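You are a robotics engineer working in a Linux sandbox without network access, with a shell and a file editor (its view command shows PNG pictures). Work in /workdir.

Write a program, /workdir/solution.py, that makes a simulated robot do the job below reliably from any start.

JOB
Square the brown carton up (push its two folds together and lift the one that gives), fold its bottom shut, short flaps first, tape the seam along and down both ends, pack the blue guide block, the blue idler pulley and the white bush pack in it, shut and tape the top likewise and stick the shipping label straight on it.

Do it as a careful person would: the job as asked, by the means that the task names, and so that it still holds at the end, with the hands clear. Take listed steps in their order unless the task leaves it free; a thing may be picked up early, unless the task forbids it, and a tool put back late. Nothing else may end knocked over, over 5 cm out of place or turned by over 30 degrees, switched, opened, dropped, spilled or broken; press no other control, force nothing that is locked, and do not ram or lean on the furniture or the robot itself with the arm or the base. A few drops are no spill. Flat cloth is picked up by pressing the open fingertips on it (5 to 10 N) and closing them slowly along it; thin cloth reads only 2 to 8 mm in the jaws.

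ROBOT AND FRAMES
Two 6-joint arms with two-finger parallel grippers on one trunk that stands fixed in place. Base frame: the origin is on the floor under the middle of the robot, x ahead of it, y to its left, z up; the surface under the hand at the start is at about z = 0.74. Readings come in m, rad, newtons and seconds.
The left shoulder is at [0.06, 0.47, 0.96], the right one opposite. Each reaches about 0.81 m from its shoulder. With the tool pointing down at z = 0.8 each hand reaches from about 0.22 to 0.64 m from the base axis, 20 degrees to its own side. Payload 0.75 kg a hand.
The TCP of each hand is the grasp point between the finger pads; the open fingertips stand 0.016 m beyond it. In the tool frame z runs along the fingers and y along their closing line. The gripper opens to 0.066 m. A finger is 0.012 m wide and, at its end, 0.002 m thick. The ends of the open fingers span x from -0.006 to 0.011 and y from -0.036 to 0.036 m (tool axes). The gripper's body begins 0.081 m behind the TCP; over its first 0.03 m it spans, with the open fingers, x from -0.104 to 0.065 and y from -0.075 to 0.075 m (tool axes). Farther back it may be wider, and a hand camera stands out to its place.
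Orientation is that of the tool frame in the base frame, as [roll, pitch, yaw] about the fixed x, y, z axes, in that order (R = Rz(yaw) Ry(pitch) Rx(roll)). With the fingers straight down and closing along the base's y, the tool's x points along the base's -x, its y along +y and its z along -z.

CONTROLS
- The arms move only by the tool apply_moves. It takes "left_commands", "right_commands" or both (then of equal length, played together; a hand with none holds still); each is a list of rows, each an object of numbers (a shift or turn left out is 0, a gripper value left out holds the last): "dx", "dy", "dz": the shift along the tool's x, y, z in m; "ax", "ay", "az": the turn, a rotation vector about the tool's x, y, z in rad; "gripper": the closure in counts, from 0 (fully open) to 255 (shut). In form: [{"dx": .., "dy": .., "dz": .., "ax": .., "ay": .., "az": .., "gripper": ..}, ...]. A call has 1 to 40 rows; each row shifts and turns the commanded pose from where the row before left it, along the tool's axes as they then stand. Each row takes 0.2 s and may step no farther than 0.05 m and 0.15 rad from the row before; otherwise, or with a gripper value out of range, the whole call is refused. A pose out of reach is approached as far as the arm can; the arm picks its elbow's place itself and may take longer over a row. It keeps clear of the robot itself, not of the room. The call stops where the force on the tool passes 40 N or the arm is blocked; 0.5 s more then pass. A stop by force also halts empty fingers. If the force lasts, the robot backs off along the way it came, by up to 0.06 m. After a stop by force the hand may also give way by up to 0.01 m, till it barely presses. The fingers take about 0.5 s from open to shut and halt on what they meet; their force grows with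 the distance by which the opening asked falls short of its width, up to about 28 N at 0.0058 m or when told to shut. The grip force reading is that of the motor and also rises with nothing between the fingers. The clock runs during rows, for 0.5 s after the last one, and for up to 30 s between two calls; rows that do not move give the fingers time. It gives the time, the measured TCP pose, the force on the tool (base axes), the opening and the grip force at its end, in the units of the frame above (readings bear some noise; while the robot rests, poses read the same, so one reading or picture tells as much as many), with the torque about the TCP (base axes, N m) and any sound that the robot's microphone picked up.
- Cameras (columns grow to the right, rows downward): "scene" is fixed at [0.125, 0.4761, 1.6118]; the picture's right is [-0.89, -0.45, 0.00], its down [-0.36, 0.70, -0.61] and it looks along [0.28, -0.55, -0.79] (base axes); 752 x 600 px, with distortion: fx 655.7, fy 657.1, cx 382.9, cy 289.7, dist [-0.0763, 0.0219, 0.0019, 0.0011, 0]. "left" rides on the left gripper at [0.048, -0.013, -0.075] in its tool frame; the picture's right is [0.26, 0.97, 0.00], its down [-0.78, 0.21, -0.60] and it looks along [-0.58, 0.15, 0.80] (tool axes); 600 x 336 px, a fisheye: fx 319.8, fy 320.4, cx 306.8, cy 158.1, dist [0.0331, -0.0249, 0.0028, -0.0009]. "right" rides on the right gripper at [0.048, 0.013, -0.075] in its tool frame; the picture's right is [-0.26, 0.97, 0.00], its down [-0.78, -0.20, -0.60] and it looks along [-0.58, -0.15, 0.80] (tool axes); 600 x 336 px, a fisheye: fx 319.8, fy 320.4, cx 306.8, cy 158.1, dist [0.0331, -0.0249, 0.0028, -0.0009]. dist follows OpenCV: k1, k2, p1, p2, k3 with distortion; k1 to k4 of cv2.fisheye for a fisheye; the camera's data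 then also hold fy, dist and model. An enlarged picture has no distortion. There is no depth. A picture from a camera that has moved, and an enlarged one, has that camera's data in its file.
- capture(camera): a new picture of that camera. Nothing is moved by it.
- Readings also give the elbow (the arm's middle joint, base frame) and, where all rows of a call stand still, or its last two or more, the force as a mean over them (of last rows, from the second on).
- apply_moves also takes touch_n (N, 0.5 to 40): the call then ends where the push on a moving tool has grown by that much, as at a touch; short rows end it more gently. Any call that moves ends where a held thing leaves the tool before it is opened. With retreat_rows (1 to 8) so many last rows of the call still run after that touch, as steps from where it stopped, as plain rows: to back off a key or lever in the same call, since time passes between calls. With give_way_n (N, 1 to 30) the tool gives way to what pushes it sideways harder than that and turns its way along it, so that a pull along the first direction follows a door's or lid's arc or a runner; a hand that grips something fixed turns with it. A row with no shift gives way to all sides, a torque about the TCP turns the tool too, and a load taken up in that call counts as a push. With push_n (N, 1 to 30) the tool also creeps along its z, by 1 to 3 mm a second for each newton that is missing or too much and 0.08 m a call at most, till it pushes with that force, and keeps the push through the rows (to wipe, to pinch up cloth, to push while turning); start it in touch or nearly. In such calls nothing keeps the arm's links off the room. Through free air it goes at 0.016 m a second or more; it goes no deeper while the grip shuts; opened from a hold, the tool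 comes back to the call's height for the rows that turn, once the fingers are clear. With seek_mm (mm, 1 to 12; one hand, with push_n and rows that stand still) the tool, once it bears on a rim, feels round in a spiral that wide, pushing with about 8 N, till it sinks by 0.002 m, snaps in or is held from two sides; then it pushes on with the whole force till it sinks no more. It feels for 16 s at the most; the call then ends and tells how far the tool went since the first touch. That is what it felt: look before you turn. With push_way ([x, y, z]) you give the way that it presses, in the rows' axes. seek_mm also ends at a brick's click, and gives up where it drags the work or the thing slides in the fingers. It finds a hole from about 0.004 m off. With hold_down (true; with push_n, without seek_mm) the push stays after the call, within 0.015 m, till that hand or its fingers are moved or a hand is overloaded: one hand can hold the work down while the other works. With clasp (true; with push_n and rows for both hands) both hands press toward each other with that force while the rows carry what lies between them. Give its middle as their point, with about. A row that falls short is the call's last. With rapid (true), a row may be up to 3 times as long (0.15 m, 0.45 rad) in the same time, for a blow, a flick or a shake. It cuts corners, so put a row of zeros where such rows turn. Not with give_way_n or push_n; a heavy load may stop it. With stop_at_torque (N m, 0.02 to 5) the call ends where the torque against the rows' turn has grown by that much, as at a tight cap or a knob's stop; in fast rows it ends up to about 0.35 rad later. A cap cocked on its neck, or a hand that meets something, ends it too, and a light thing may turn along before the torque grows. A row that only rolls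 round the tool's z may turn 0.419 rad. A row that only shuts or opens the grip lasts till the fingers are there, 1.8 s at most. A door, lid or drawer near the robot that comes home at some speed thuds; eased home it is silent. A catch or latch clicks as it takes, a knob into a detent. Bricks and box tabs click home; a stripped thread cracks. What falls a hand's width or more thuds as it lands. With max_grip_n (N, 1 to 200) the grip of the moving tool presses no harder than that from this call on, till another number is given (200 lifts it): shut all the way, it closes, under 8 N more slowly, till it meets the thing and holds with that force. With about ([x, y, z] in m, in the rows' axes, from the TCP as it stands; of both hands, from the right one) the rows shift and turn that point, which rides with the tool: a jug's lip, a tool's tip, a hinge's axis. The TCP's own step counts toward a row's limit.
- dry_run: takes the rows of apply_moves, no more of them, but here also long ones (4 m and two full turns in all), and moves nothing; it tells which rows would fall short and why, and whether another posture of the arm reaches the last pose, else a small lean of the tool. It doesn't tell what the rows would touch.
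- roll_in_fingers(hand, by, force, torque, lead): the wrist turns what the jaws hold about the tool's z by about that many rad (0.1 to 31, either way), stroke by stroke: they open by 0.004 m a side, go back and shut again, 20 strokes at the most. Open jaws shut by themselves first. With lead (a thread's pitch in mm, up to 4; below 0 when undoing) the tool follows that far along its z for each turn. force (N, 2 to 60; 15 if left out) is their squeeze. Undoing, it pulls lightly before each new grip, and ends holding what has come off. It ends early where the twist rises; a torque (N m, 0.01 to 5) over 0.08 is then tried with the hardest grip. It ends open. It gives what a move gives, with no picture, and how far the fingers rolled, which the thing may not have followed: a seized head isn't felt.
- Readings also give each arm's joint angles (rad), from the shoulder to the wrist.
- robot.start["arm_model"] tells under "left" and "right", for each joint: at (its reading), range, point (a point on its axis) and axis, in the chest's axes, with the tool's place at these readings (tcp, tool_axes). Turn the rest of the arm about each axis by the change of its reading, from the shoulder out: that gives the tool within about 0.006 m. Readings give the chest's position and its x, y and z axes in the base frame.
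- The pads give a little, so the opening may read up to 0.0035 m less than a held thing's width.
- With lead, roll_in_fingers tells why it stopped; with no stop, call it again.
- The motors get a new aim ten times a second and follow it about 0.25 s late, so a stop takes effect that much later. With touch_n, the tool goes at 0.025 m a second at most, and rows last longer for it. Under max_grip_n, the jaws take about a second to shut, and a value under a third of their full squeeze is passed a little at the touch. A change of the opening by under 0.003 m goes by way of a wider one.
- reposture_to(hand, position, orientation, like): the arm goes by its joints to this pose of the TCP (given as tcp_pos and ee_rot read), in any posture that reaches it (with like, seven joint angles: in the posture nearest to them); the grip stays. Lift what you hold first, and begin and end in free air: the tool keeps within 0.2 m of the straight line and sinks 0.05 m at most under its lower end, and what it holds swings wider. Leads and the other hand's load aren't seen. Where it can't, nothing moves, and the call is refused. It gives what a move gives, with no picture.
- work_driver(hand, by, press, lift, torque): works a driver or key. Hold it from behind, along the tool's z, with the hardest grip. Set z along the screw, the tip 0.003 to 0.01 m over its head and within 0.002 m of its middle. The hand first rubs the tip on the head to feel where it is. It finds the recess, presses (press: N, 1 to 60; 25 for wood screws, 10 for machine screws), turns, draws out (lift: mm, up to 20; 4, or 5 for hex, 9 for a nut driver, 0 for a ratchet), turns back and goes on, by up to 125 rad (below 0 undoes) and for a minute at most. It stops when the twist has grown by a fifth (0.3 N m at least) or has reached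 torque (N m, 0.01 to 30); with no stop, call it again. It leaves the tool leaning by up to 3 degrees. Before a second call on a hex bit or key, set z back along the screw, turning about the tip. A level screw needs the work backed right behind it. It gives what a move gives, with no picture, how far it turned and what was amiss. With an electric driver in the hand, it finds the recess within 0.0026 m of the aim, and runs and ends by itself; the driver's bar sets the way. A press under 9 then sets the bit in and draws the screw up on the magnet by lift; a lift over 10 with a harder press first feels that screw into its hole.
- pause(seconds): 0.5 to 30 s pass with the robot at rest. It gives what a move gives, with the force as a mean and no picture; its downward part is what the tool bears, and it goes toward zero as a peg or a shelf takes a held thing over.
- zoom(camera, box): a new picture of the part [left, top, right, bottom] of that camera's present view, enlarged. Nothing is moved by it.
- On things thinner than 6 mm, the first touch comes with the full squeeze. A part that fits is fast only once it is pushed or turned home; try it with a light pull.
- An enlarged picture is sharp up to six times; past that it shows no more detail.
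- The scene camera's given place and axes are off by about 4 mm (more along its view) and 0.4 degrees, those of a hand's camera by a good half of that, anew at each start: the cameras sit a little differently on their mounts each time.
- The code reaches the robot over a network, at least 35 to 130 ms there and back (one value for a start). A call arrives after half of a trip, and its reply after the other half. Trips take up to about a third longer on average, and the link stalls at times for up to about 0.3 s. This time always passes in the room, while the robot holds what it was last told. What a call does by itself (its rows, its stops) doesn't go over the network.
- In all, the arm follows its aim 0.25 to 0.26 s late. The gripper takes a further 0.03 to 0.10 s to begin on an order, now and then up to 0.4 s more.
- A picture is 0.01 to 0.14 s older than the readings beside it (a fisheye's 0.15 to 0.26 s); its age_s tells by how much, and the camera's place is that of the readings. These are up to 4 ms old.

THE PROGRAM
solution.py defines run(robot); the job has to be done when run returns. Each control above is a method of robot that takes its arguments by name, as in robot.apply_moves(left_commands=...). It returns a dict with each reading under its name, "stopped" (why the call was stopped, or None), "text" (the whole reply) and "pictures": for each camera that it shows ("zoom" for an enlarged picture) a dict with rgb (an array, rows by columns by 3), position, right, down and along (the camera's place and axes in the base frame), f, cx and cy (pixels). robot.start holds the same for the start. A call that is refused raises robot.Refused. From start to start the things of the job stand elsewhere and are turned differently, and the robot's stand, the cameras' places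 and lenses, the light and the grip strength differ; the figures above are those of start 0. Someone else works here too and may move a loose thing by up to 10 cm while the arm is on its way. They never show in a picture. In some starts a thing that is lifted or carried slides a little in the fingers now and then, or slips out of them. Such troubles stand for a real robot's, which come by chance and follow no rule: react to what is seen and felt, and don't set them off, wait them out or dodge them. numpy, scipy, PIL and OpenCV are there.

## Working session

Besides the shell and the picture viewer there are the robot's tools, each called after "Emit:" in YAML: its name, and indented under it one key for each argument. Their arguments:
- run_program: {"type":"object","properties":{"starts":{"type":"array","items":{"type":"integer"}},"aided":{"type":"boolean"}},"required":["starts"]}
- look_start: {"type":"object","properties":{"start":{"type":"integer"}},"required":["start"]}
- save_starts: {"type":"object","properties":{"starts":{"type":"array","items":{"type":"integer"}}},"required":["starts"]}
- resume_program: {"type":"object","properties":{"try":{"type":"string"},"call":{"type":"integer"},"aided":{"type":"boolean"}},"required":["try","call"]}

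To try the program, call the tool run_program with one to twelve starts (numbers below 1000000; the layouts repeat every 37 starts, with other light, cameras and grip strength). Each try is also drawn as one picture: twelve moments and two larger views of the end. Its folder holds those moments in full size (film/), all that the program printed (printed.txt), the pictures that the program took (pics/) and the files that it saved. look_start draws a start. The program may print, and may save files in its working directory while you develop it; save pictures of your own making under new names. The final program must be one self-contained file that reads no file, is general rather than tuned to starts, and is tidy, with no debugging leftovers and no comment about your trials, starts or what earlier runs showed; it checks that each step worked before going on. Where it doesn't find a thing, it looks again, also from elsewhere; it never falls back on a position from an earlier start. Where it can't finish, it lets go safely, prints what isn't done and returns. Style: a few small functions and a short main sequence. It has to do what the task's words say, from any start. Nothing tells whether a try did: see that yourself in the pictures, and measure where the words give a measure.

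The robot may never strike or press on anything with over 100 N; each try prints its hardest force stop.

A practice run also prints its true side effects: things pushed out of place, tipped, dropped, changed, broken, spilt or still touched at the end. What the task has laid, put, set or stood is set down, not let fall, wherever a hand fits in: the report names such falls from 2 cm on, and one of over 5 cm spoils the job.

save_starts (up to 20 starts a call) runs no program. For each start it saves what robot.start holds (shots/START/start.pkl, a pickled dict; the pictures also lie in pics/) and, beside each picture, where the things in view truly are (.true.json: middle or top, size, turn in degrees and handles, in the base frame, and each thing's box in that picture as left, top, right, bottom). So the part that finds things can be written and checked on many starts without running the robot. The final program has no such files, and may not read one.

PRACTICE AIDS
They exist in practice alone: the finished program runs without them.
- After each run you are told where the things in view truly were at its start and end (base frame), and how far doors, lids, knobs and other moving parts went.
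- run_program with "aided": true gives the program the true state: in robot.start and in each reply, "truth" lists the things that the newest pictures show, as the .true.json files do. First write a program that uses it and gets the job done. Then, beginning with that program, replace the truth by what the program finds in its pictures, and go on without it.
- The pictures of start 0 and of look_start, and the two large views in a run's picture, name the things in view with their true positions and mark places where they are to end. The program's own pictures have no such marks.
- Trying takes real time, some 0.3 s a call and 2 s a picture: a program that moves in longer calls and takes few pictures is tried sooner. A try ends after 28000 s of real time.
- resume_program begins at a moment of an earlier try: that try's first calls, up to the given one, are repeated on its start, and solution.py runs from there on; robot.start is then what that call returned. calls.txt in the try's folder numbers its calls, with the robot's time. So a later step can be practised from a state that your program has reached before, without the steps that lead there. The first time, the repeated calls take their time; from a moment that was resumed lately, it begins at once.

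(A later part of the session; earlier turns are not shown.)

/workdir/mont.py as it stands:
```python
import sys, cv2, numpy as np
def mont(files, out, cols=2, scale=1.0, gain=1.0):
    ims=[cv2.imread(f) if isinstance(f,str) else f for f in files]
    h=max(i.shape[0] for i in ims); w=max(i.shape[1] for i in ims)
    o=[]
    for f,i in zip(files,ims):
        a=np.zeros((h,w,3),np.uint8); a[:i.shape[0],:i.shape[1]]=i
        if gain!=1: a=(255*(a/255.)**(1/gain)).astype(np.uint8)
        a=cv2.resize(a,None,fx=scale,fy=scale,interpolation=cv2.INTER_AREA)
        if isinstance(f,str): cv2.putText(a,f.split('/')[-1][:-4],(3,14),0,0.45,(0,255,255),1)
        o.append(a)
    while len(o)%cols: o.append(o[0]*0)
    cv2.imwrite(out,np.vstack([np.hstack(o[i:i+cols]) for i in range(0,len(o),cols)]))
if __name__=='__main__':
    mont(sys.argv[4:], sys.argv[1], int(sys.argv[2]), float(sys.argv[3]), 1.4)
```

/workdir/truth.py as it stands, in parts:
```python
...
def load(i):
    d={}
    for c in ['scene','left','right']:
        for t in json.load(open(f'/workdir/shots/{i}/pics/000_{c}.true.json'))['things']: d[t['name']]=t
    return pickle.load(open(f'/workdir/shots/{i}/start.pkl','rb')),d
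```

View /workdir/tmp/a.png

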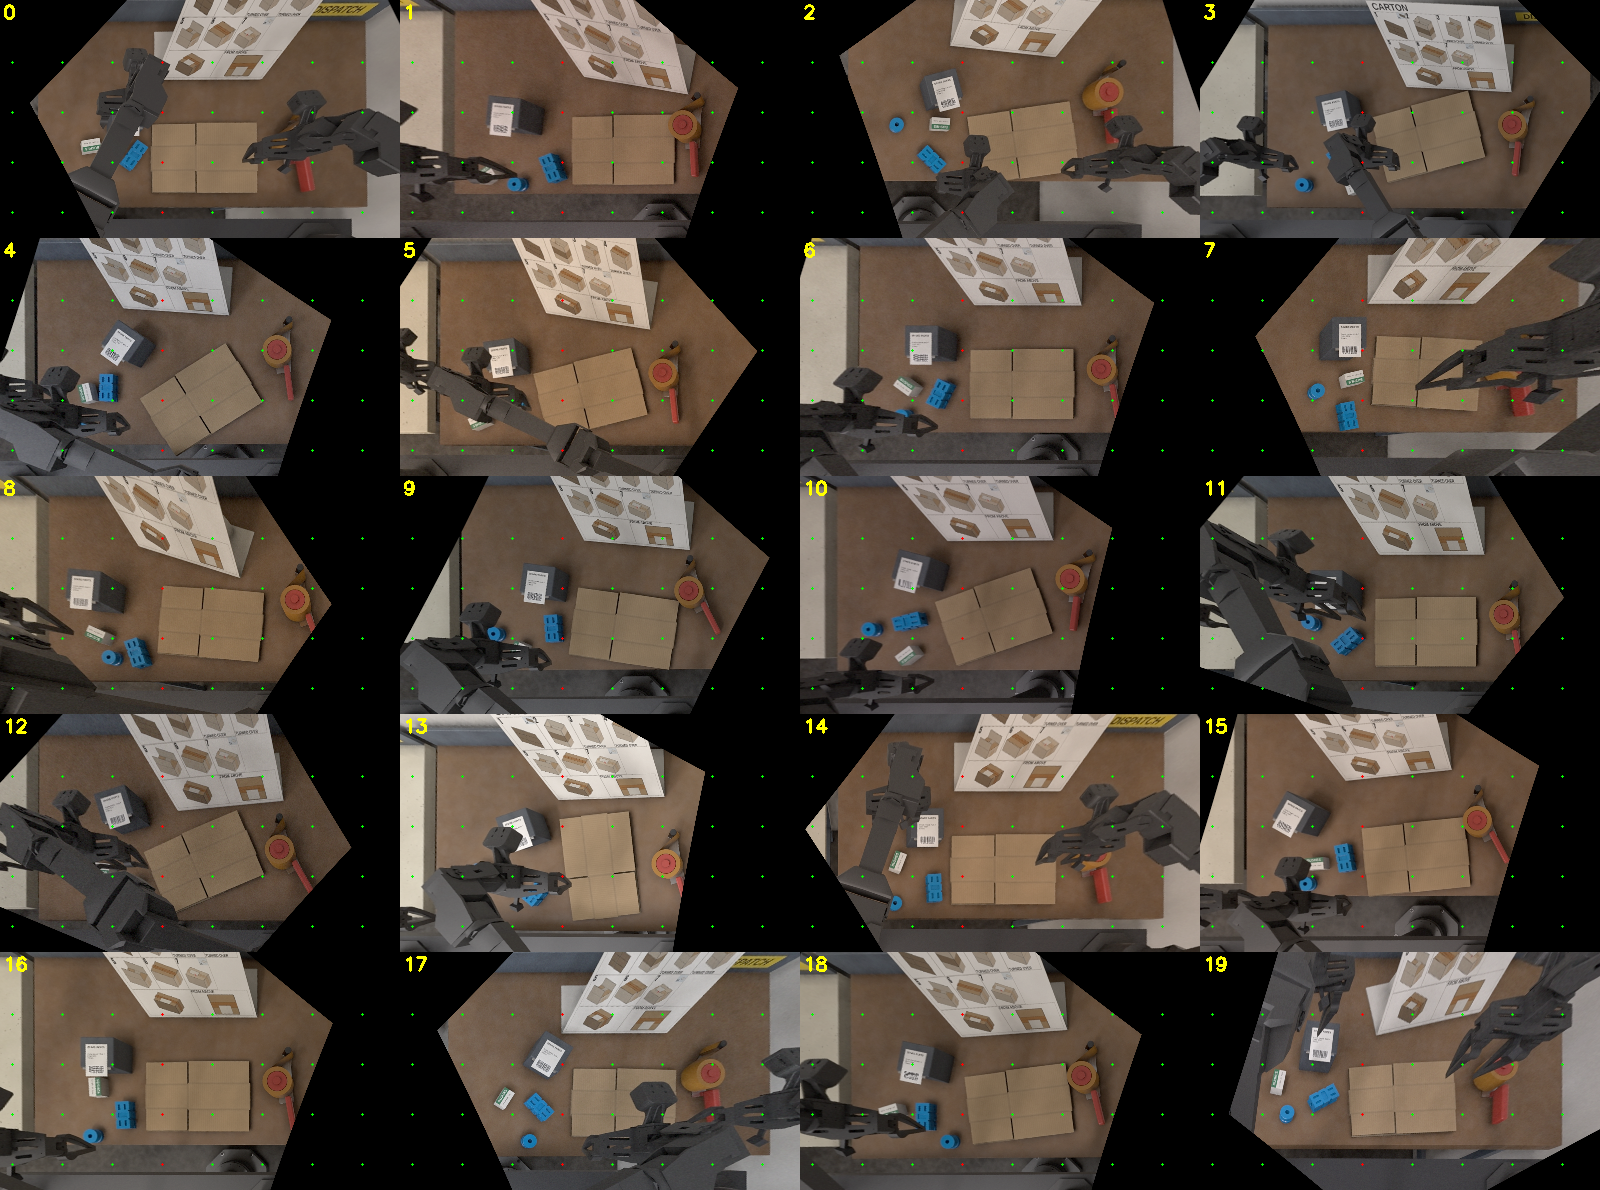

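View /workdir/tmp/b.png

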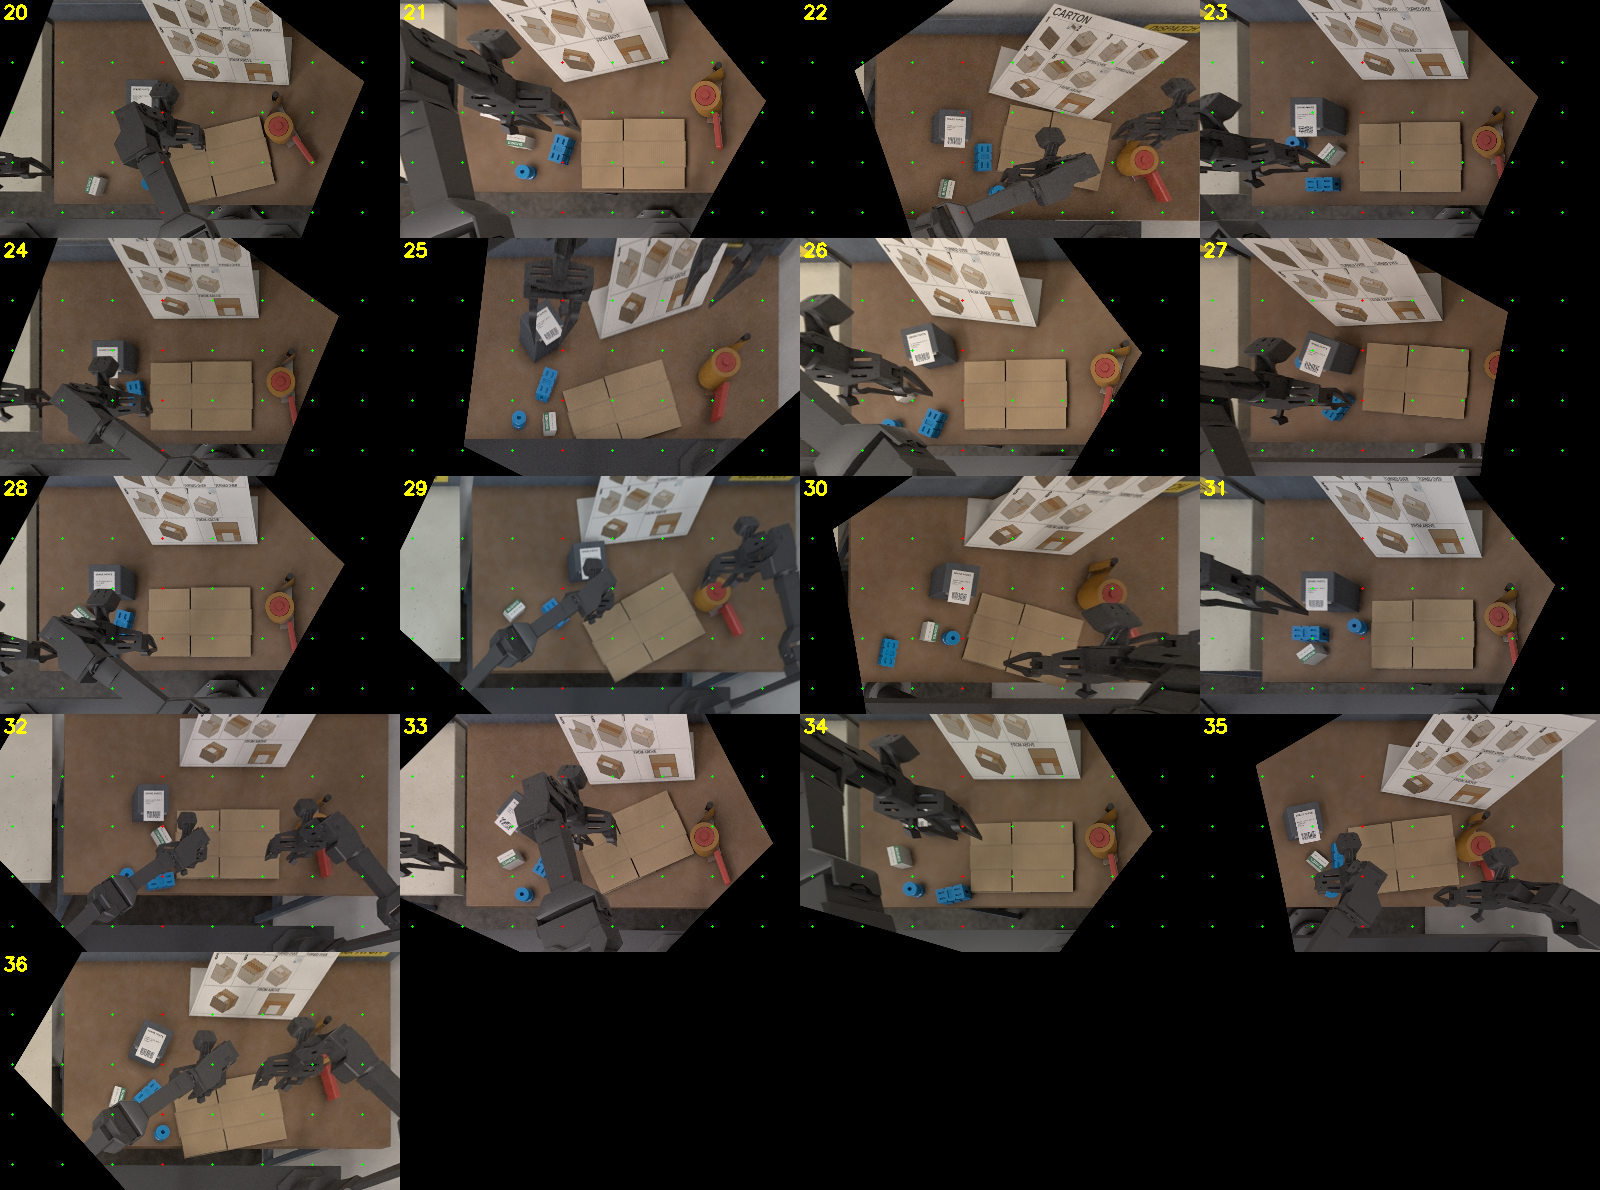

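```bash
cd /workdir; cat > kin.py <<'EOF'
import numpy as np
from scipy.spatial.transform import Rotation as Rot
SIDE={'left':1,'right':-1}
UP=np.hypot(.3,.06); OFF=np.arctan2(.06,.3); FORE=.3; HAND=.1998
def Rx(a): c,s=np.cos(a),np.sin(a); return np.array([[1,0,0],[0,c,-s],[0,s,c]])
def Ry(a): c,s=np.cos(a),np.sin(a); return np.array([[c,0,s],[0,1,0],[-s,0,c]])
def Rz(a): c,s=np.cos(a),np.sin(a); return np.array([[c,-s,0],[s,c,0],[0,0,1]])
def shoulder(h): return np.array([.06,.47*SIDE[h],.96])
def fk(h,q):
    m=-SIDE[h]
    A=Rz(m*q[0])@Ry(q[1]); e=shoulder(h)+A@[.06,0,.3]
    B=A@Ry(q[3]); w=e+B@[0,0,FORE]
    R=B@Rz(m*q[4])@Ry(q[5])@Rz(m*q[6])
    return w+R@[0,0,HAND],R,e,w
EOF
cat > solution.py <<'EOF'
import sys; sys.path.insert(0,'/workdir')
import numpy as np, json, os, time
from kin import *
np.set_printoptions(precision=4,suppress=True)
def run(robot):
    def mv(rows,**k):
        t=time.time()
        r=robot.apply_moves(right_commands=rows,**k)
        p,R,_,_=fk('right',r['right_joint angles'])
        print(len(rows),rows[0],r['clock'],r['right_tcp_pos'],r['right_ee_rot'],r['right_force'],p-r['right_tcp_pos'],r['stopped'],'%.2f'%(time.time()-t))
        return r
    print(robot.start['right_tcp_pos'],robot.start['right_ee_rot'])
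    mv([{'dz':0}]);mv([{'dz':0}])
    for i in range(6): mv([{'dz':0.001}])
    for i in range(6): mv([{'dz':-0.001}])
    for i in range(6): mv([{'dy':0.001}])
    for i in range(2):
        mv([{'dy':-0.005}]*40); mv([{'dz':0}]*5)
        mv([{'dy':0.02}]*10); mv([{'dz':0}]*5)
        mv([{'dz':0.02}]*10); mv([{'dz':0}]*5)
        mv([{'dz':-0.02}]*10); mv([{'dz':0}]*5)
EOF
```

```text
(no output)
```

Emit:
run_program:
  starts: [1]

```text
start 1: the program ran to its end; ended at 60 s after 36 calls; force stops 0; side effects: none; picture: runs/005_start1/film.png
truly, at the start (base frame, m): brown carton middle [0.45, -0.155, 0.742], turned -90.0 degrees; blue guide block middle [0.378, 0.03, 0.754], turned -68.0 degrees; brown carton inside top [0.406, -0.155, 0.828], turned -90.0 degrees; blue idler pulley middle [0.316, 0.17, 0.753], turned -32.0 degrees; white bush pack middle [0.354, 0.281, 0.755], turned -55.0 degrees; shipping label middle [0.543, 0.147, 0.815], turned -96.0 degrees; brown carton left bottom flap middle [0.36, -0.12, 0.749], turned to 0.0 degrees (shut 90.0, open 0.0); brown carton front bottom flap middle [0.356, -0.156, 0.742], turned to 0.0 degrees (shut 90.0, open 0.0); brown carton left wall middle [0.45, -0.12, 0.749], turned to 2.0 degrees (shut 90.0, open 0.0); label feeder middle [0.569, 0.145, 0.777], turned -96.0 degrees; brown carton back bottom flap middle [0.357, -0.325, 0.752], turned to 0.0 degrees (shut 90.0, open 0.0); brown carton back wall middle [0.451, -0.325, 0.752], turned to 178.0 degrees (shut 90.0, open 0.0); brown carton right bottom flap middle [0.361, -0.361, 0.745], turned to -0.0 degrees (shut 90.0, open 0.0); brown carton left top flap middle [0.54, -0.119, 0.749], turned to 0.0 degrees (shut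 90.0, open 0.0); brown carton front top flap middle [0.544, -0.155, 0.742], turned to 0.0 degrees (shut 90.0, open 0.0); brown carton right wall middle [0.451, -0.36, 0.745], turned to 2.0 degrees (shut 90.0, open 0.0)
truly, at the end (base frame, m): brown carton middle [0.45, -0.155, 0.742], turned -90.0 degrees; blue guide block middle [0.378, 0.03, 0.754], turned -68.0 degrees; brown carton inside top [0.406, -0.155, 0.828], turned -90.0 degrees; blue idler pulley middle [0.316, 0.17, 0.753], turned -32.0 degrees; white bush pack middle [0.354, 0.281, 0.755], turned -55.0 degrees; shipping label middle [0.543, 0.147, 0.815], turned -96.0 degrees; brown carton left bottom flap middle [0.36, -0.12, 0.749], turned to 0.0 degrees (shut 90.0, open 0.0); brown carton front bottom flap middle [0.356, -0.156, 0.742], turned to 0.0 degrees (shut 90.0, open 0.0); brown carton left wall middle [0.45, -0.12, 0.749], turned to 2.0 degrees (shut 90.0, open 0.0); label feeder middle [0.569, 0.145, 0.777], turned -96.0 degrees; brown carton back bottom flap middle [0.357, -0.325, 0.752], turned to 0.0 degrees (shut 90.0, open 0.0); brown carton back wall middle [0.451, -0.325, 0.752], turned to 178.0 degrees (shut 90.0, open 0.0); brown carton right bottom flap middle [0.361, -0.361, 0.745], turned to -0.0 degrees (shut 90.0, open 0.0); brown carton left top flap middle [0.54, -0.119, 0.749], turned to 0.0 degrees (shut 90.0, open 0.0); brown carton front top flap middle [0.544, -0.155, 0.742], turned to 0.0 degrees (shut 90.0, open 0.0); brown carton right wall middle [0.451, -0.36, 0.745], turned to 2.0 degrees (shut 90.0, open 0.0)
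truly, parts that move: brown carton left bottom flap turns from 90 (shut) to 0 (open) degrees: 0 at the start, 0 to 0 on the way, 0 at the end; brown carton front bottom flap turns from 90 (shut) to 0 (open) degrees: 0 at the start, 0 to 0 on the way, 0 at the end; brown carton left wall turns from 90 (shut) to 0 (open) degrees: 2 at the start, 2 to 2 on the way, 2 at the end; brown carton back bottom flap turns from 90 (shut) to 0 (open) degrees: 0 at the start, 0 to 0 on the way, 0 at the end; brown carton back wall turns from 90 (shut) to 0 (open) degrees: 178 at the start, 178 to 178 on the way, 178 at the end; brown carton right bottom flap turns from 90 (shut) to 0 (open) degrees: -0 at the start, -0 to -0 on the way, -0 at the end; brown carton left top flap turns from 90 (shut) to 0 (open) degrees: 0 at the start, 0 to 0 on the way, 0 at the end; brown carton front top flap turns from 90 (shut) to 0 (open) degrees: 0 at the start, 0 to 0 on the way, 0 at the end
1.6, -2.2] [ 0.0004  0.0004 -0.0002] None 0.40
1 {'dy': 0.001} 12.8 [0.3127, -0.1622, 1.0428] [-3.131, -0.012, -3.14] [-1.8, -2.1, -1.2] [ 0.0005  0.     -0.0005] None 0.39
1 {'dy': 0.001} 13.6 [0.3126, -0.1606, 1.0437] [-3.133, -0.01, -3.138] [-2.4, -2.8, -1.5] [ 0.0002  0.0005 -0.0005] None 0.37
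1 {'dy': 0.001} 14.3 [0.3128, -0.1603, 1.0435] [-3.133, -0.01, -3.138] [-1.8, -2.8, -1.5] [ 0.      0.0002 -0.0008] None 0.39
1 {'dy': 0.001} 15.1 [0.313, -0.1589, 1.0434] [-3.133, -0.01, -3.138] [-2.5, -3.5, -1.9] [ 0.0001  0.0005 -0.0001] None 0.37
40 {'dy': -0.005} 23.7 [0.3153, -0.3551, 1.0441] [-3.136, -0.014, -3.138] [3.2, 1.5, 0.9] [ 0.0002 -0.0002  0.0003] None 4.34
5 {'dz': 0} 25.2 [0.3151, -0.3552, 1.044] [-3.136, -0.014, -3.138] [3.3, 0.1, 0.7] [ 0.     -0.0003 -0.0002] None 1.02
10 {'dy': 0.02} 27.8 [0.3113, -0.1578, 1.0429] [-3.133, -0.011, -3.136] [-1.6, -3.3, -0.4] [-0.0001  0.0002  0.    ] None 1.20
5 {'dz': 0} 29.3 [0.3115, -0.1577, 1.0434] [-3.134, -0.01, -3.134] [-1.7, -2.1, -0.3] [0.0002 0.0007 0.0002] None 0.84
10 {'dz': 0.02} 31.9 [0.3119, -0.1553, 0.8492] [-3.14, -0.005, -3.133] [1.0, -0.2, 1.3] [-0.0002  0.0001 -0.0005] None 2.23
5 {'dz': 0} 33.4 [0.3116, -0.1557, 0.8482] [-3.14, -0.003, -3.133] [0.5, 1.1, 1.3] [0.0002 0.0005 0.    ] None 0.98
10 {'dz': -0.02} 36.0 [0.3136, -0.1566, 1.0328] [-3.115, -0.024, -3.138] [1.1, 1.1, -2.0] [ 0.0001  0.0005 -0.0001] None 1.78
5 {'dz': 0} 37.5 [0.3137, -0.1566, 1.0333] [-3.115, -0.023, -3.138] [0.7, 0.4, -1.8] [-0.0001  0.0003  0.0002] None 1.41
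40 {'dy': -0.005} 46.1 [0.315, -0.3538, 1.0442] [-3.135, -0.013, -3.138] [3.0, 1.2, 0.7] [0.     0.0001 0.0002] None 5.06
5 {'dz': 0} 47.6 [0.3148, -0.3539, 1.0441] [-3.135, -0.015, -3.138] [1.9, 2.9, 0.5] [0.0002 0.0002 0.0003] None 1.08
10 {'dy': 0.02} 50.2 [0.313, -0.1587, 1.0439] [-3.133, -0.011, -3.136] [-2.4, -2.6, -2.6] [0.0003 0.0004 0.0003] None 1.36
5 {'dz': 0} 51.8 [0.3133, -0.1582, 1.0443] [-3.135, -0.011, -3.136] [-2.5, -2.6, -1.8] [0.0003 0.0004 0.0003] None 0.78
10 {'dz': 0.02} 54.3 [0.3123, -0.1563, 0.8496] [-3.14, -0.005, -3.136] [-0.6, 1.4, 0.9] [ 0.0001  0.     -0.0002] None 2.10
5 {'dz': 0} 55.9 [0.3123, -0.1564, 0.8492] [-3.14, -0.003, -3.136] [-0.1, 0.1, 1.8] [ 0.0001  0.     -0.0002] None 1.03
10 {'dz': -0.02} 58.4 [0.3142, -0.1566, 1.0344] [-3.115, -0.023, -3.14] [0.4, 1.0, -2.7] [ 0.0005  0.0004 -0.0001] None 1.55
5 {'dz': 0} 60.0 [0.3141, -0.1563, 1.0355] [-3.115, -0.023, -3.14] [0.7, -0.7, -1.4] [ 0.0005  0.     -0.0002] None 1.33
```

```bash
cd /workdir; head -22 runs/005_start1/printed.txt | cut -c1-110
```

```text
[0.3131, -0.1622, 1.043] [-3.131, -0.012, -3.138]
1 {'dz': 0} 0.8 [0.313, -0.1622, 1.043] [-3.131, -0.012, -3.138] [0.3, -0.1, -0.6] [ 0.0005  0.0004 -0.0001] N
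1 {'dz': 0} 1.5 [0.313, -0.1622, 1.043] [-3.131, -0.012, -3.138] [0.3, -1.2, -0.7] [ 0.0005  0.0004 -0.0001] N
1 {'dz': 0.001} 2.3 [0.313, -0.1622, 1.043] [-3.131, -0.012, -3.138] [0.3, 0.0, 1.3] [ 0.0005  0.0004 -0.0001]
1 {'dz': 0.001} 3.0 [0.3131, -0.1621, 1.0427] [-3.133, -0.01, -3.138] [1.5, 0.9, 1.6] [ 0.0005  0.0004 -0.0005
1 {'dz': 0.001} 3.8 [0.3132, -0.1621, 1.0415] [-3.133, -0.01, -3.138] [1.8, 1.5, 1.1] [ 0.0005  0.0005 -0.0002
1 {'dz': 0.001} 4.6 [0.3131, -0.1617, 1.0403] [-3.135, -0.009, -3.138] [0.7, 0.8, 1.7] [ 0.0006  0.0001 -0.000
1 {'dz': 0.001} 5.3 [0.3132, -0.1617, 1.0402] [-3.135, -0.009, -3.138] [1.5, 1.5, 0.4] [ 0.0007  0.0004 -0.000
1 {'dz': 0.001} 6.1 [0.3134, -0.162, 1.039] [-3.135, -0.009, -3.138] [1.3, 0.7, 1.2] [ 0.0004  0.0005 -0.0004]
1 {'dz': -0.001} 6.8 [0.3133, -0.162, 1.0389] [-3.135, -0.009, -3.138] [2.2, 2.2, 1.1] [ 0.0005  0.0005 -0.000
1 {'dz': -0.001} 7.6 [0.3133, -0.1621, 1.0388] [-3.135, -0.009, -3.138] [0.4, 1.0, -0.5] [ 0.0005  0.0006 -0.0
1 {'dz': -0.001} 8.3 [0.3129, -0.1625, 1.0391] [-3.131, -0.013, -3.138] [-0.6, 0.1, -1.5] [ 0.0005  0.0006 -0.
1 {'dz': -0.001} 9.1 [0.3126, -0.1629, 1.0396] [-3.129, -0.014, -3.138] [-1.5, -0.5, -2.0] [ 0.0003  0.0004 -0
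1 {'dz': -0.001} 9.8 [0.3125, -0.1632, 1.0402] [-3.127, -0.014, -3.138] [-1.8, -1.5, -1.2] [ 0.0003  0.0005 -0
1 {'dz': -0.001} 10.6 [0.3126, -0.1629, 1.0416] [-3.127, -0.014, -3.138] [-1.7, -1.6, -1.9] [ 0.0003  0.0004 -
1 {'dy': 0.001} 11.3 [0.3125, -0.163, 1.0419] [-3.127, -0.014, -3.138] [-0.9, -2.5, -1.5] [ 0.0003  0.0004 -0.
1 {'dy': 0.001} 12.1 [0.3127, -0.1627, 1.0422] [-3.129, -0.014, -3.138] [-1.5, -1.6, -2.2] [ 0.0004  0.0004 -0
1 {'dy': 0.001} 12.8 [0.3127, -0.1622, 1.0428] [-3.131, -0.012, -3.14] [-1.8, -2.1, -1.2] [ 0.0005  0.     -0.
1 {'dy': 0.001} 13.6 [0.3126, -0.1606, 1.0437] [-3.133, -0.01, -3.138] [-2.4, -2.8, -1.5] [ 0.0002  0.0005 -0.
1 {'dy': 0.001} 14.3 [0.3128, -0.1603, 1.0435] [-3.133, -0.01, -3.138] [-1.8, -2.8, -1.5] [ 0.      0.0002 -0.
1 {'dy': 0.001} 15.1 [0.313, -0.1589, 1.0434] [-3.133, -0.01, -3.138] [-2.5, -3.5, -1.9] [ 0.0001  0.0005 -0.0
40 {'dy': -0.005} 23.7 [0.3153, -0.3551, 1.0441] [-3.136, -0.014, -3.138] [3.2, 1.5, 0.9] [ 0.0002 -0.0002  0.
```

```bash
cd /workdir; cat >> kin.py <<'EOF'
LIM=np.array([[-3.054,3.054],[-1.815,1.2217],[0,0],[.035,3.1067],[-3.054,3.054],[-1.8326,2.199],[-3.054,3.054]])
def wrap(a): return (a+np.pi)%(2*np.pi)-np.pi
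def ik(h,p,R,near=None,flip=None):
    """joint angles for the pose (continuous with near), and the wrist's distance from the shoulder"""
    m=-SIDE[h]
    w=np.asarray(p)-R[:,2]*HAND-shoulder(h)
    d=np.linalg.norm(w); dc=np.clip(d,.02,UP+FORE-1e-6)
    q1=np.arctan2(w[1],w[0]); b=np.arctan2(np.hypot(w[0],w[1]),w[2])
    q2=b-np.arccos((UP**2+dc**2-FORE**2)/(2*UP*dc))-OFF
    q4=np.pi-np.arccos((UP**2+FORE**2-dc**2)/(2*UP*FORE))+OFF
    M=(Rz(q1)@Ry(q2+q4)).T@R
    q6=np.arccos(np.clip(M[2,2],-1,1)); q5=np.arctan2(M[1,2],M[0,2]); q7=np.arctan2(M[2,1],-M[2,0])
    c=[np.array([m*q1,q2,0,q4,m*q5,q6,m*q7]),np.array([m*q1,q2,0,q4,wrap(m*q5+np.pi),-q6,wrap(m*q7+np.pi)])]
    if near is None: return c[1 if flip else 0],d
    c=[near+wrap(x-near) for x in c]
    return min(c,key=lambda x:np.abs(x-near).sum()),d
def margin(q):
    k=[0,1,3,4,5,6]
    return np.minimum(q-LIM[:,0],LIM[:,1]-q)[k].min()
def unit(v): v=np.asarray(v,float); return v/np.linalg.norm(v)
def frame(z,y=None,x=None):
    z=unit(z)
    if y is not None:
        x=unit(np.cross(y,z)); y=np.cross(z,x)
    else:
        y=unit(np.cross(z,x)); x=np.cross(y,z)
    return np.column_stack([x,y,z])
def rv(R): return Rot.from_matrix(R).as_rotvec()
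def ex(v): return Rot.from_rotvec(v).as_matrix()
D=np.pi/180
V=lambda *a: np.array(a,float)
DOWN=np.diag([-1.,1,-1])
EOF
cat > dev.py <<'EOF'
import numpy as np, json, os, time, pickle, glob, cv2
from kin import *
np.set_printoptions(precision=3,suppress=True,linewidth=200)
class Hand: pass
class Bot:
    def __init__(s,robot,src=None):
        s.r=robot; s.h={n:Hand() for n in SIDE}; s.L=s.h['left']; s.Rr=s.h['right']; s.T={}; s.n=0; s.mem={}
        s.read(robot.start)
        for n,h in s.h.items(): h.name=n; h.ap=h.p.copy(); h.aR=h.R.copy(); h.g=.066
        if src:
            d,n=src; st=pickle.load(open(f'/workdir/runs/{d}/state.pkl','rb'))
            s.log={k:v for k,v in st.items() if k<=n}; s.n=n
            for k,v in st[n]['hands'].items(): s.h[k].ap,s.h[k].aR,s.h[k].g=v
            s.mem=pickle.loads(st[n]['mem']); s.T={**st[n]['T'],**s.T}
        else: s.log={}
    def read(s,r):
        if 'clock' in r:
            s.clock=r['clock']
            for n,h in s.h.items():
                h.p=np.array(r[n+'_tcp_pos']); h.R=Rot.from_euler('xyz',r[n+'_ee_rot']).as_matrix(); h.q=np.array(r[n+'_joint angles'])
                h.f=np.array(r[n+'_force']); h.t=np.array(r[n+'_torque']); h.open=r[n+'_opening']; h.ff=r[n+'_finger_force']
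        if 'truth' in r:
            s.fresh={t['name'].replace('brown carton ','') for t in r['truth']}
            for t in r['truth']: s.T[t['name'].replace('brown carton ','')]=t
    def call(s,name,**k):
        r=getattr(s.r,name)(**k); s.n+=1; s.read(r); s.last=r
        known=('left_','right_','chest','clock','truth','pictures','text','stopped','left joints allow','right joints allow')
        ex_={a:b for a,b in r.items() if not a.startswith(known)}
        if ex_ or r['stopped']: print('  ! call',s.n,r['stopped'],ex_)
        s.save(); return r
    def save(s):
        s.log[s.n]={'hands':{n:(h.ap.copy(),h.aR.copy(),h.g) for n,h in s.h.items()},'mem':pickle.dumps(s.mem),'T':dict(s.T),'meas':{n:(h.p,h.R,h.q,h.f,h.t,h.open) for n,h in s.h.items()}}
        pickle.dump(s.log,open('state.pkl','wb'))
    def pic(s,c='scene'): return s.call('capture',camera=c)['pictures'][c]
    def zoom(s,pt,size=.3,c='scene'):
        cam=s.mem.get('scene') or {k:v for k,v in s.r.start['pictures']['scene'].items() if k!='rgb'}
        s.mem['scene']=cam
        u=project(cam,np.array([pt]))[0]; a=size/2*cam['f']/np.linalg.norm(pt-cam['position'])
        b=[max(0,u[0]-a*1.25),max(0,u[1]-a),min(752,u[0]+a*1.25),min(600,u[1]+a)]
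        return s.call('zoom',camera=c,box=[int(x) for x in b])['pictures']['zoom']
    def play(s,left=None,right=None,**opt):
        P={n:list(p) for n,p in (('left',left),('right',right)) if p}
        N=max(map(len,P.values()))
        for n in P:
            P[n]+=[P[n][-1]]*(N-len(P[n]))
            q=s.h[n].q
            for p,R,g in P[n]:
                q2,d=ik(n,p,R,q)
                if margin(q2)<.02 or d>.598 or np.abs(q2-q).max()>.6: print('  ! ik',n,p,q2,round(d,3),np.abs(q2-q).max().round(2)); break
                q=q2
        for i in range(0,N,40):
            k={}
            for n in P:
                h=s.h[n]; rows=[]
                for p,R,g in P[n][i:i+40]:
                    row=dict(zip(['dx','dy','dz','ax','ay','az'],map(float,np.r_[h.aR.T@(p-h.ap),rv(h.aR.T@R)])))
                    if g is not None and g!=h.g: row['gripper']=float(np.clip(255*(1-g/.066),0,255)); h.g=g
                    rows.append(row); h.ap,h.aR=np.array(p,float),R
                k[n+'_commands']=rows
            r=s.call('apply_moves',**k,**opt)
            if r['stopped'] or opt.get('push_n') or opt.get('give_way_n'):
                for n in P: s.h[n].ap,s.h[n].aR=s.h[n].p.copy(),s.h[n].R.copy()
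                s.save()
                if r['stopped']: return r
        return r
    def line(s,n,*keys,v=.2,w=.7):
        """keys: (p,R,g) with None for unchanged"""
        h=s.h[n]; p0,R0,g0=h.ap,h.aR,h.g; out=[]
        for k in keys:
            k=tuple(k)+(None,)*(4-len(k))
            p=p0 if k[0] is None else np.array(k[0],float); R=R0 if k[1] is None else k[1]; g=g0 if k[2] is None else k[2]
            a=rv(R0.T@R); N=max(1,int(np.ceil(max(np.linalg.norm(p-p0)/(k[3] or v),np.linalg.norm(a)/w)/.2-1e-6)))
            out+=[(p0+(p-p0)*t,R0@ex(a*t),g) for t in np.arange(1,N+1)/N]
            p0,R0,g0=p,R,g
        return out
    def go(s,left=None,right=None,v=.2,w=.7,**opt):
        return s.play(left and s.line('left',*left,v=v,w=w),right and s.line('right',*right,v=v,w=w),**opt)
    def st(s,tag='',hands='lr'):
        o=f'[{s.n}] {tag} t={s.clock}'
        for n,h in s.h.items():
            if n[0] in hands: o+=f' | {n[0]} {h.p} e{np.round((h.p-h.ap)*1000).astype(int)} f{np.round(h.f).astype(int)} o{h.open*1000:.1f}'
        print(o); s.tr()
    def tr(s):
        T=s.T
        if not T: return
        o='     '
        if 'brown carton' in s.fresh: c=T['brown carton']; o+=f"C{c['centre']} y{c['yaw']:.0f} t{c['tilt']}"
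        for n in sorted(s.fresh):
            if 'now' in T[n]: o+=' %s=%d'%(''.join(w[0] for w in n.split()[:2]),T[n]['now'])
        print(o)
def project(cam,P):
    P=np.asarray(P,float)-cam['position']; z=P@cam['along']; x=P@cam['right']; y=P@cam['down']; k=cam.get('dist')
    if cam.get('model')=='fisheye':
        r=np.hypot(x,y)+1e-12; t=np.arctan2(r,z); g=t*(1+k[0]*t**2+k[1]*t**4+k[2]*t**6+k[3]*t**8)/r; x,y=x*g,y*g
    else:
        x,y=x/z,y/z
        if k is not None:
            r2=x*x+y*y; g=1+k[0]*r2+k[1]*r2*r2
            x,y=x*g+2*k[2]*x*y+k[3]*(r2+2*x*x),y*g+k[2]*(r2+2*y*y)+2*k[3]*x*y
    return np.stack([x*cam['f']+cam['cx'],y*cam.get('fy',cam['f'])+cam['cy']],-1)
EOF
cat > solution.py <<'EOF'
import sys; sys.path.insert(0,'/workdir')
from dev import *
def run(robot):
    b=Bot(robot)
    b.go(left=[((.3,.47,1.0),DOWN)],right=[((.25,-.6,1.0),DOWN)]); b.pic(); b.st()
    x=.42; A=V(x,.055,.743); B=V(x,-.185,.743)
    RL=frame((0,-.2,-1),x=(0,1,0))
    RR=frame((0,1,-1.0),x=(-1,0,0))
    C=lambda t: B+.17*V(0,-np.cos(t),np.sin(t))
    g=.04
    low=RR@V(0.0025,-g/2,.016)
    print(low)
    pr=V(x,-.37,.742)-low
    pl=V(x,.07,.742)-RL@V(0,0,.016)
    b.go(left=[(pl+(0,0,.06),RL,.05)],right=[(pr+(0,0,.06),RR,g)]); b.st()
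    b.go(left=[(pl,)],right=[(pr,)],v=.05); b.st()
    b.zoom(pr,.15); b.zoom(pl,.15); b.pic()
    b.go(left=[(pl+(0,-.008,-.002),)],right=[(pr+(0,.022,-.002),)],v=.02); b.st()
    b.zoom(pr,.15); b.pic()
    for t in [8,15,25,35,50,65,80]:
        b.go(right=[(C(t*D)-low+RR[:,2]*.012,)],v=.04); b.st(t)
        if t in (25,50,80): b.pic()
EOF
```

```text
(no output)
```

Emit:
run_program:
  starts: [14]
  aided: true

```text
start 14: the program ran to its end; ended at 23 s after 20 calls; force stops 2, the hardest at 45 N; side effects: none; picture: runs/006_start14/film.png
truly, at the start (base frame, m): brown carton middle [0.42, -0.065, 0.742], turned -90.0 degrees; blue guide block middle [0.345, 0.125, 0.754], turned -87.0 degrees; brown carton inside top [0.375, -0.065, 0.828], turned -90.0 degrees; blue idler pulley middle [0.286, 0.278, 0.753], turned -169.0 degrees; white bush pack middle [0.446, 0.267, 0.755], turned -21.0 degrees; shipping label middle [0.535, 0.17, 0.815], turned -90.0 degrees; brown carton left bottom flap middle [0.33, -0.03, 0.749], turned to 0.0 degrees (shut 90.0, open 0.0); brown carton front bottom flap middle [0.326, -0.065, 0.742], turned to 0.0 degrees (shut 90.0, open 0.0); brown carton left wall middle [0.42, -0.03, 0.749], turned to 2.0 degrees (shut 90.0, open 0.0); brown carton back bottom flap middle [0.326, -0.235, 0.752], turned to 0.0 degrees (shut 90.0, open 0.0); label feeder middle [0.561, 0.17, 0.777], turned -90.0 degrees; brown carton back wall middle [0.42, -0.235, 0.752], turned to 178.0 degrees (shut 90.0, open 0.0); brown carton left top flap middle [0.51, -0.03, 0.749], turned to 0.0 degrees (shut 90.0, open 0.0); brown carton front top flap middle [0.514, -0.065, 0.742], turned to 0.0 degrees (shut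 90.0, open 0.0); brown carton back top flap middle [0.514, -0.235, 0.752], turned to 0.0 degrees (shut 90.0, open 0.0)
truly, at the end (base frame, m): brown carton middle [0.42, -0.065, 0.742], turned -90.0 degrees; blue guide block middle [0.345, 0.125, 0.754], turned -87.0 degrees; brown carton inside top [0.375, -0.065, 0.828], turned -90.0 degrees; blue idler pulley middle [0.286, 0.278, 0.753], turned -169.0 degrees; white bush pack middle [0.446, 0.267, 0.755], turned -21.0 degrees; shipping label middle [0.535, 0.17, 0.815], turned -90.0 degrees; brown carton left wall middle [0.42, -0.03, 0.749], turned to 2.0 degrees (shut 90.0, open 0.0); brown carton left bottom flap middle [0.33, -0.03, 0.749], turned to 0.0 degrees (shut 90.0, open 0.0); brown carton left top flap middle [0.51, -0.03, 0.749], turned to 0.0 degrees (shut 90.0, open 0.0); brown carton front bottom flap middle [0.326, -0.065, 0.742], turned to 0.0 degrees (shut 90.0, open 0.0); brown carton front top flap middle [0.514, -0.065, 0.742], turned to 0.0 degrees (shut 90.0, open 0.0); brown carton back wall middle [0.42, -0.235, 0.752], turned to 178.0 degrees (shut 90.0, open 0.0); label feeder middle [0.561, 0.17, 0.777], turned -90.0 degrees; brown carton back bottom flap middle [0.326, -0.235, 0.752], turned to 0.0 degrees (shut 90.0, open 0.0); brown carton back top flap middle [0.514, -0.235, 0.752], turned to 0.0 degrees (shut 90.0, open 0.0); red tape gun middle [0.433, -0.472, 0.769], turned 7.0 degrees
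truly, parts that move: brown carton left bottom flap turns from 90 (shut) to 0 (open) degrees: 0 at the start, 0 to 0 on the way, 0 at the end; brown carton front bottom flap turns from 90 (shut) to 0 (open) degrees: 0 at the start, 0 to 0 on the way, 0 at the end; brown carton left wall turns from 90 (shut) to 0 (open) degrees: 2 at the start, 2 to 2 on the way, 2 at the end; brown carton back bottom flap turns from 90 (shut) to 0 (open) degrees: 0 at the start, 0 to 0 on the way, 0 at the end; brown carton back wall turns from 90 (shut) to 0 (open) degrees: 178 at the start, 178 to 178 on the way, 178 at the end; brown carton left top flap turns from 90 (shut) to 0 (open) degrees: 0 at the start, 0 to 0 on the way, 0 at the end; brown carton front top flap turns from 90 (shut) to 0 (open) degrees: 0 at the start, 0 to 0 on the way, 0 at the end; brown carton back top flap turns from 90 (shut) to 0 (open) degrees: 0 at the start, 0 to 0 on the way, 0 at the end
4 times; it has an f, cx and cy of its own': ''}
  ! call 7 None {'taken': ''}
  ! call 8 stopped in row 8 (right hand): the force on the tool passed its limit at 45 N (the readings are from after the stop); the commanded pose is now the measured one {'stops so far': '2, the hardest at 45 N'}
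[8]  t=11.0 | l [0.419 0.066 0.764] e[0 0 0] f[-3  2  0] o49.9 | r [ 0.443 -0.361  0.797] e[0 0 0] f[0 1 2] o40.0
     C[0.42, -0.065, 0.742] y-90 t0 bb=0 bt=0 bw=178 fb=0 ft=0 lb=0 lt=0 lw=2
  ! call 9 None {'8.22 times; it has an f, cx and cy of its own': ''}
  ! call 10 None {'taken': ''}
  ! call 11 None {'stops so far': '2, the hardest at 45 N'}
[11] 8 t=12.7 | l [0.42  0.066 0.764] e[1 0 0] f[0 0 1] o49.9 | r [ 0.436 -0.351  0.795] e[14 -9 11] f[ 7 -3 15] o40.0
     C[0.42, -0.065, 0.742] y-90 t0 bb=0 bt=0 bw=178 fb=0 ft=0 lb=0 lt=0 lw=2
  ! call 12 None {'stops so far': '2, the hardest at 45 N'}
[12] 15 t=13.9 | l [0.42  0.066 0.764] e[1 0 0] f[1 1 0] o49.9 | r [ 0.421 -0.34   0.798] e[-2 -2 -6] f[ 3  1 -3] o40.0
     C[0.42, -0.065, 0.742] y-90 t0 bb=0 bt=0 bw=178 fb=0 ft=0 lb=0 lt=0 lw=2
  ! call 13 None {'stops so far': '2, the hardest at 45 N'}
[13] 25 t=15.3 | l [0.42  0.066 0.764] e[1 0 0] f[0 1 1] o49.9 | r [ 0.421 -0.33   0.826] e[-2 -2 -6] f[ 2  0 -2] o40.0
     C[0.42, -0.065, 0.742] y-90 t0 bb=0 bt=0 bw=178 fb=0 ft=0 lb=0 lt=0 lw=2
  ! call 14 None {'taken': ''}
  ! call 15 None {'stops so far': '2, the hardest at 45 N'}
[15] 35 t=16.8 | l [0.42  0.066 0.764] e[1 0 0] f[0 0 0] o49.9 | r [ 0.419 -0.315  0.85 ] e[-4 -2 -7] f[ 1  0 -2] o40.0
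     C[0.42, -0.065, 0.742] y-90 t0 bb=0 bt=0 bw=178 fb=0 ft=0 lb=0 lt=0 lw=2
  ! call 16 None {'stops so far': '2, the hardest at 45 N'}
[16] 50 t=18.6 | l [0.42  0.066 0.765] e[1 0 0] f[0 0 0] o49.9 | r [ 0.416 -0.286  0.881] e[-7 -3 -9] f[ 0  1 -2] o40.0
     C[0.42, -0.065, 0.742] y-90 t0 bb=0 bt=0 bw=178 fb=0 ft=0 lb=0 lt=0 lw=2
  ! call 17 None {'taken': ''}
  ! call 18 None {'stops so far': '2, the hardest at 45 N'}
[18] 65 t=20.6 | l [0.42  0.065 0.765] e[ 1 -1  0] f[-1  0  0] o49.9 | r [ 0.417 -0.247  0.904] e[ -6  -1 -10] f[ 0  0 -2] o40.0
     C[0.42, -0.065, 0.742] y-90 t0 bb=0 bt=0 bw=178 fb=0 ft=0 lb=0 lt=0 lw=2
  ! call 19 None {'stops so far': '2, the hardest at 45 N'}
[19] 80 t=22.4 | l [0.42  0.065 0.765] e[ 1 -1  0] f[1 0 1] o49.9 | r [ 0.416 -0.204  0.918] e[ -6  -1 -10] f[ 0  0 -1] o40.0
     C[0.42, -0.065, 0.742] y-90 t0 bb=0 bt=0 bw=178 fb=0 ft=0 lb=0 lt=0 lw=2
  ! call 20 None {'taken': ''}
```

```bash
cd /workdir; cat > v.sh <<'EOF'
#!/bin/bash
# usage: v.sh cols scale [pattern...]  -> montage of the last run's pictures
d=$(ls -d /workdir/runs/* | tail -1); c=$1; s=$2; shift; shift
if [ $# -eq 0 ]; then f=$(ls $d/pics/*.png | grep -v /000_); else f=""; for p in "$@"; do f="$f $(ls $d/pics/$p*.png)"; done; fi
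python3 /workdir/mont.py /workdir/tmp/a.png $c $s $f
EOF
chmod +x v.sh; sed -i "s/'right joints allow')/'right joints allow','taken','stops so')/; s/if not a.startswith(known)}/if not a.startswith(known) and 'times;' not in a}/" dev.py; head -12 runs/006*/printed.txt; ./v.sh 2 0.9 00[1-4]
```

```text
  ! call 2 None {'taken': ''}
[2]  t=3.2 | l [0.302 0.47  1.002] e[2 0 2] f[3 0 1] o66.1 | r [ 0.248 -0.595  0.994] e[-2  5 -6] f[-1  1  0] o66.1
     C[0.42, -0.065, 0.742] y-90 t0 bb=0
[-0.003 -0.003 -0.025]
[3]  t=6.3 | l [0.418 0.075 0.817] e[-2  2 -1] f[-3  4  0] o49.9 | r [ 0.423 -0.364  0.826] e[ 0  3 -2] f[-3  1  1] o40.0
     C[0.42, -0.065, 0.742] y-90 t0 bb=0 bt=0 bw=178 fb=0 ft=0 lb=0 lt=0 lw=2
  ! call 4 stopped in row 6 (right hand): the force on the tool passed its limit at 42 N (the readings are from after the stop); the commanded pose is now the measured one {'stops so far': '1, the hardest at 42 N'}
[4]  t=8.5 | l [0.423 0.075 0.761] e[0 0 0] f[ 2 -2 -2] o49.9 | r [ 0.435 -0.362  0.797] e[0 0 0] f[0 1 2] o40.0
     C[0.42, -0.065, 0.742] y-90 t0 bb=0 bt=0 bw=178 fb=0 ft=0 lb=0 lt=0 lw=2
  ! call 5 None {'8.22 times; it has an f, cx and cy of its own': ''}
  ! call 6 None {'6.74 times; it has an f, cx and cy of its own': ''}
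  ! call 7 None {'taken': ''}
```

View /workdir/tmp/a.png

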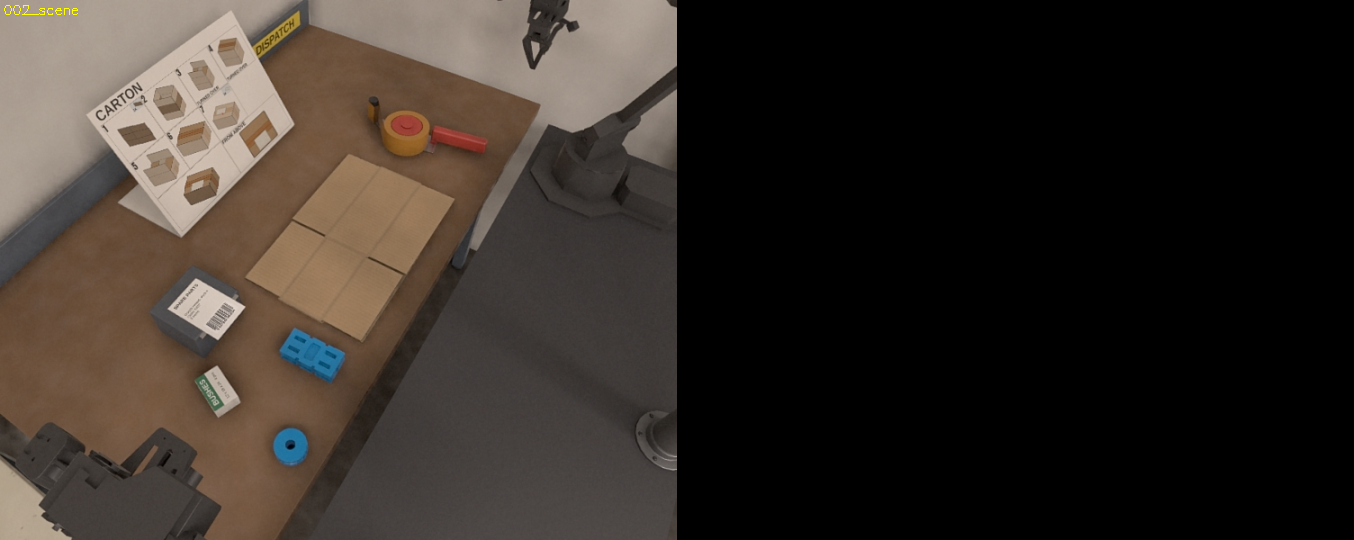

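```bash
cd /workdir; ./v.sh 2 0.9 00[5-7] 020
```

```text
ls: cannot access '/workdir/runs/006_start14/pics/020*.png': No such file or directory
```

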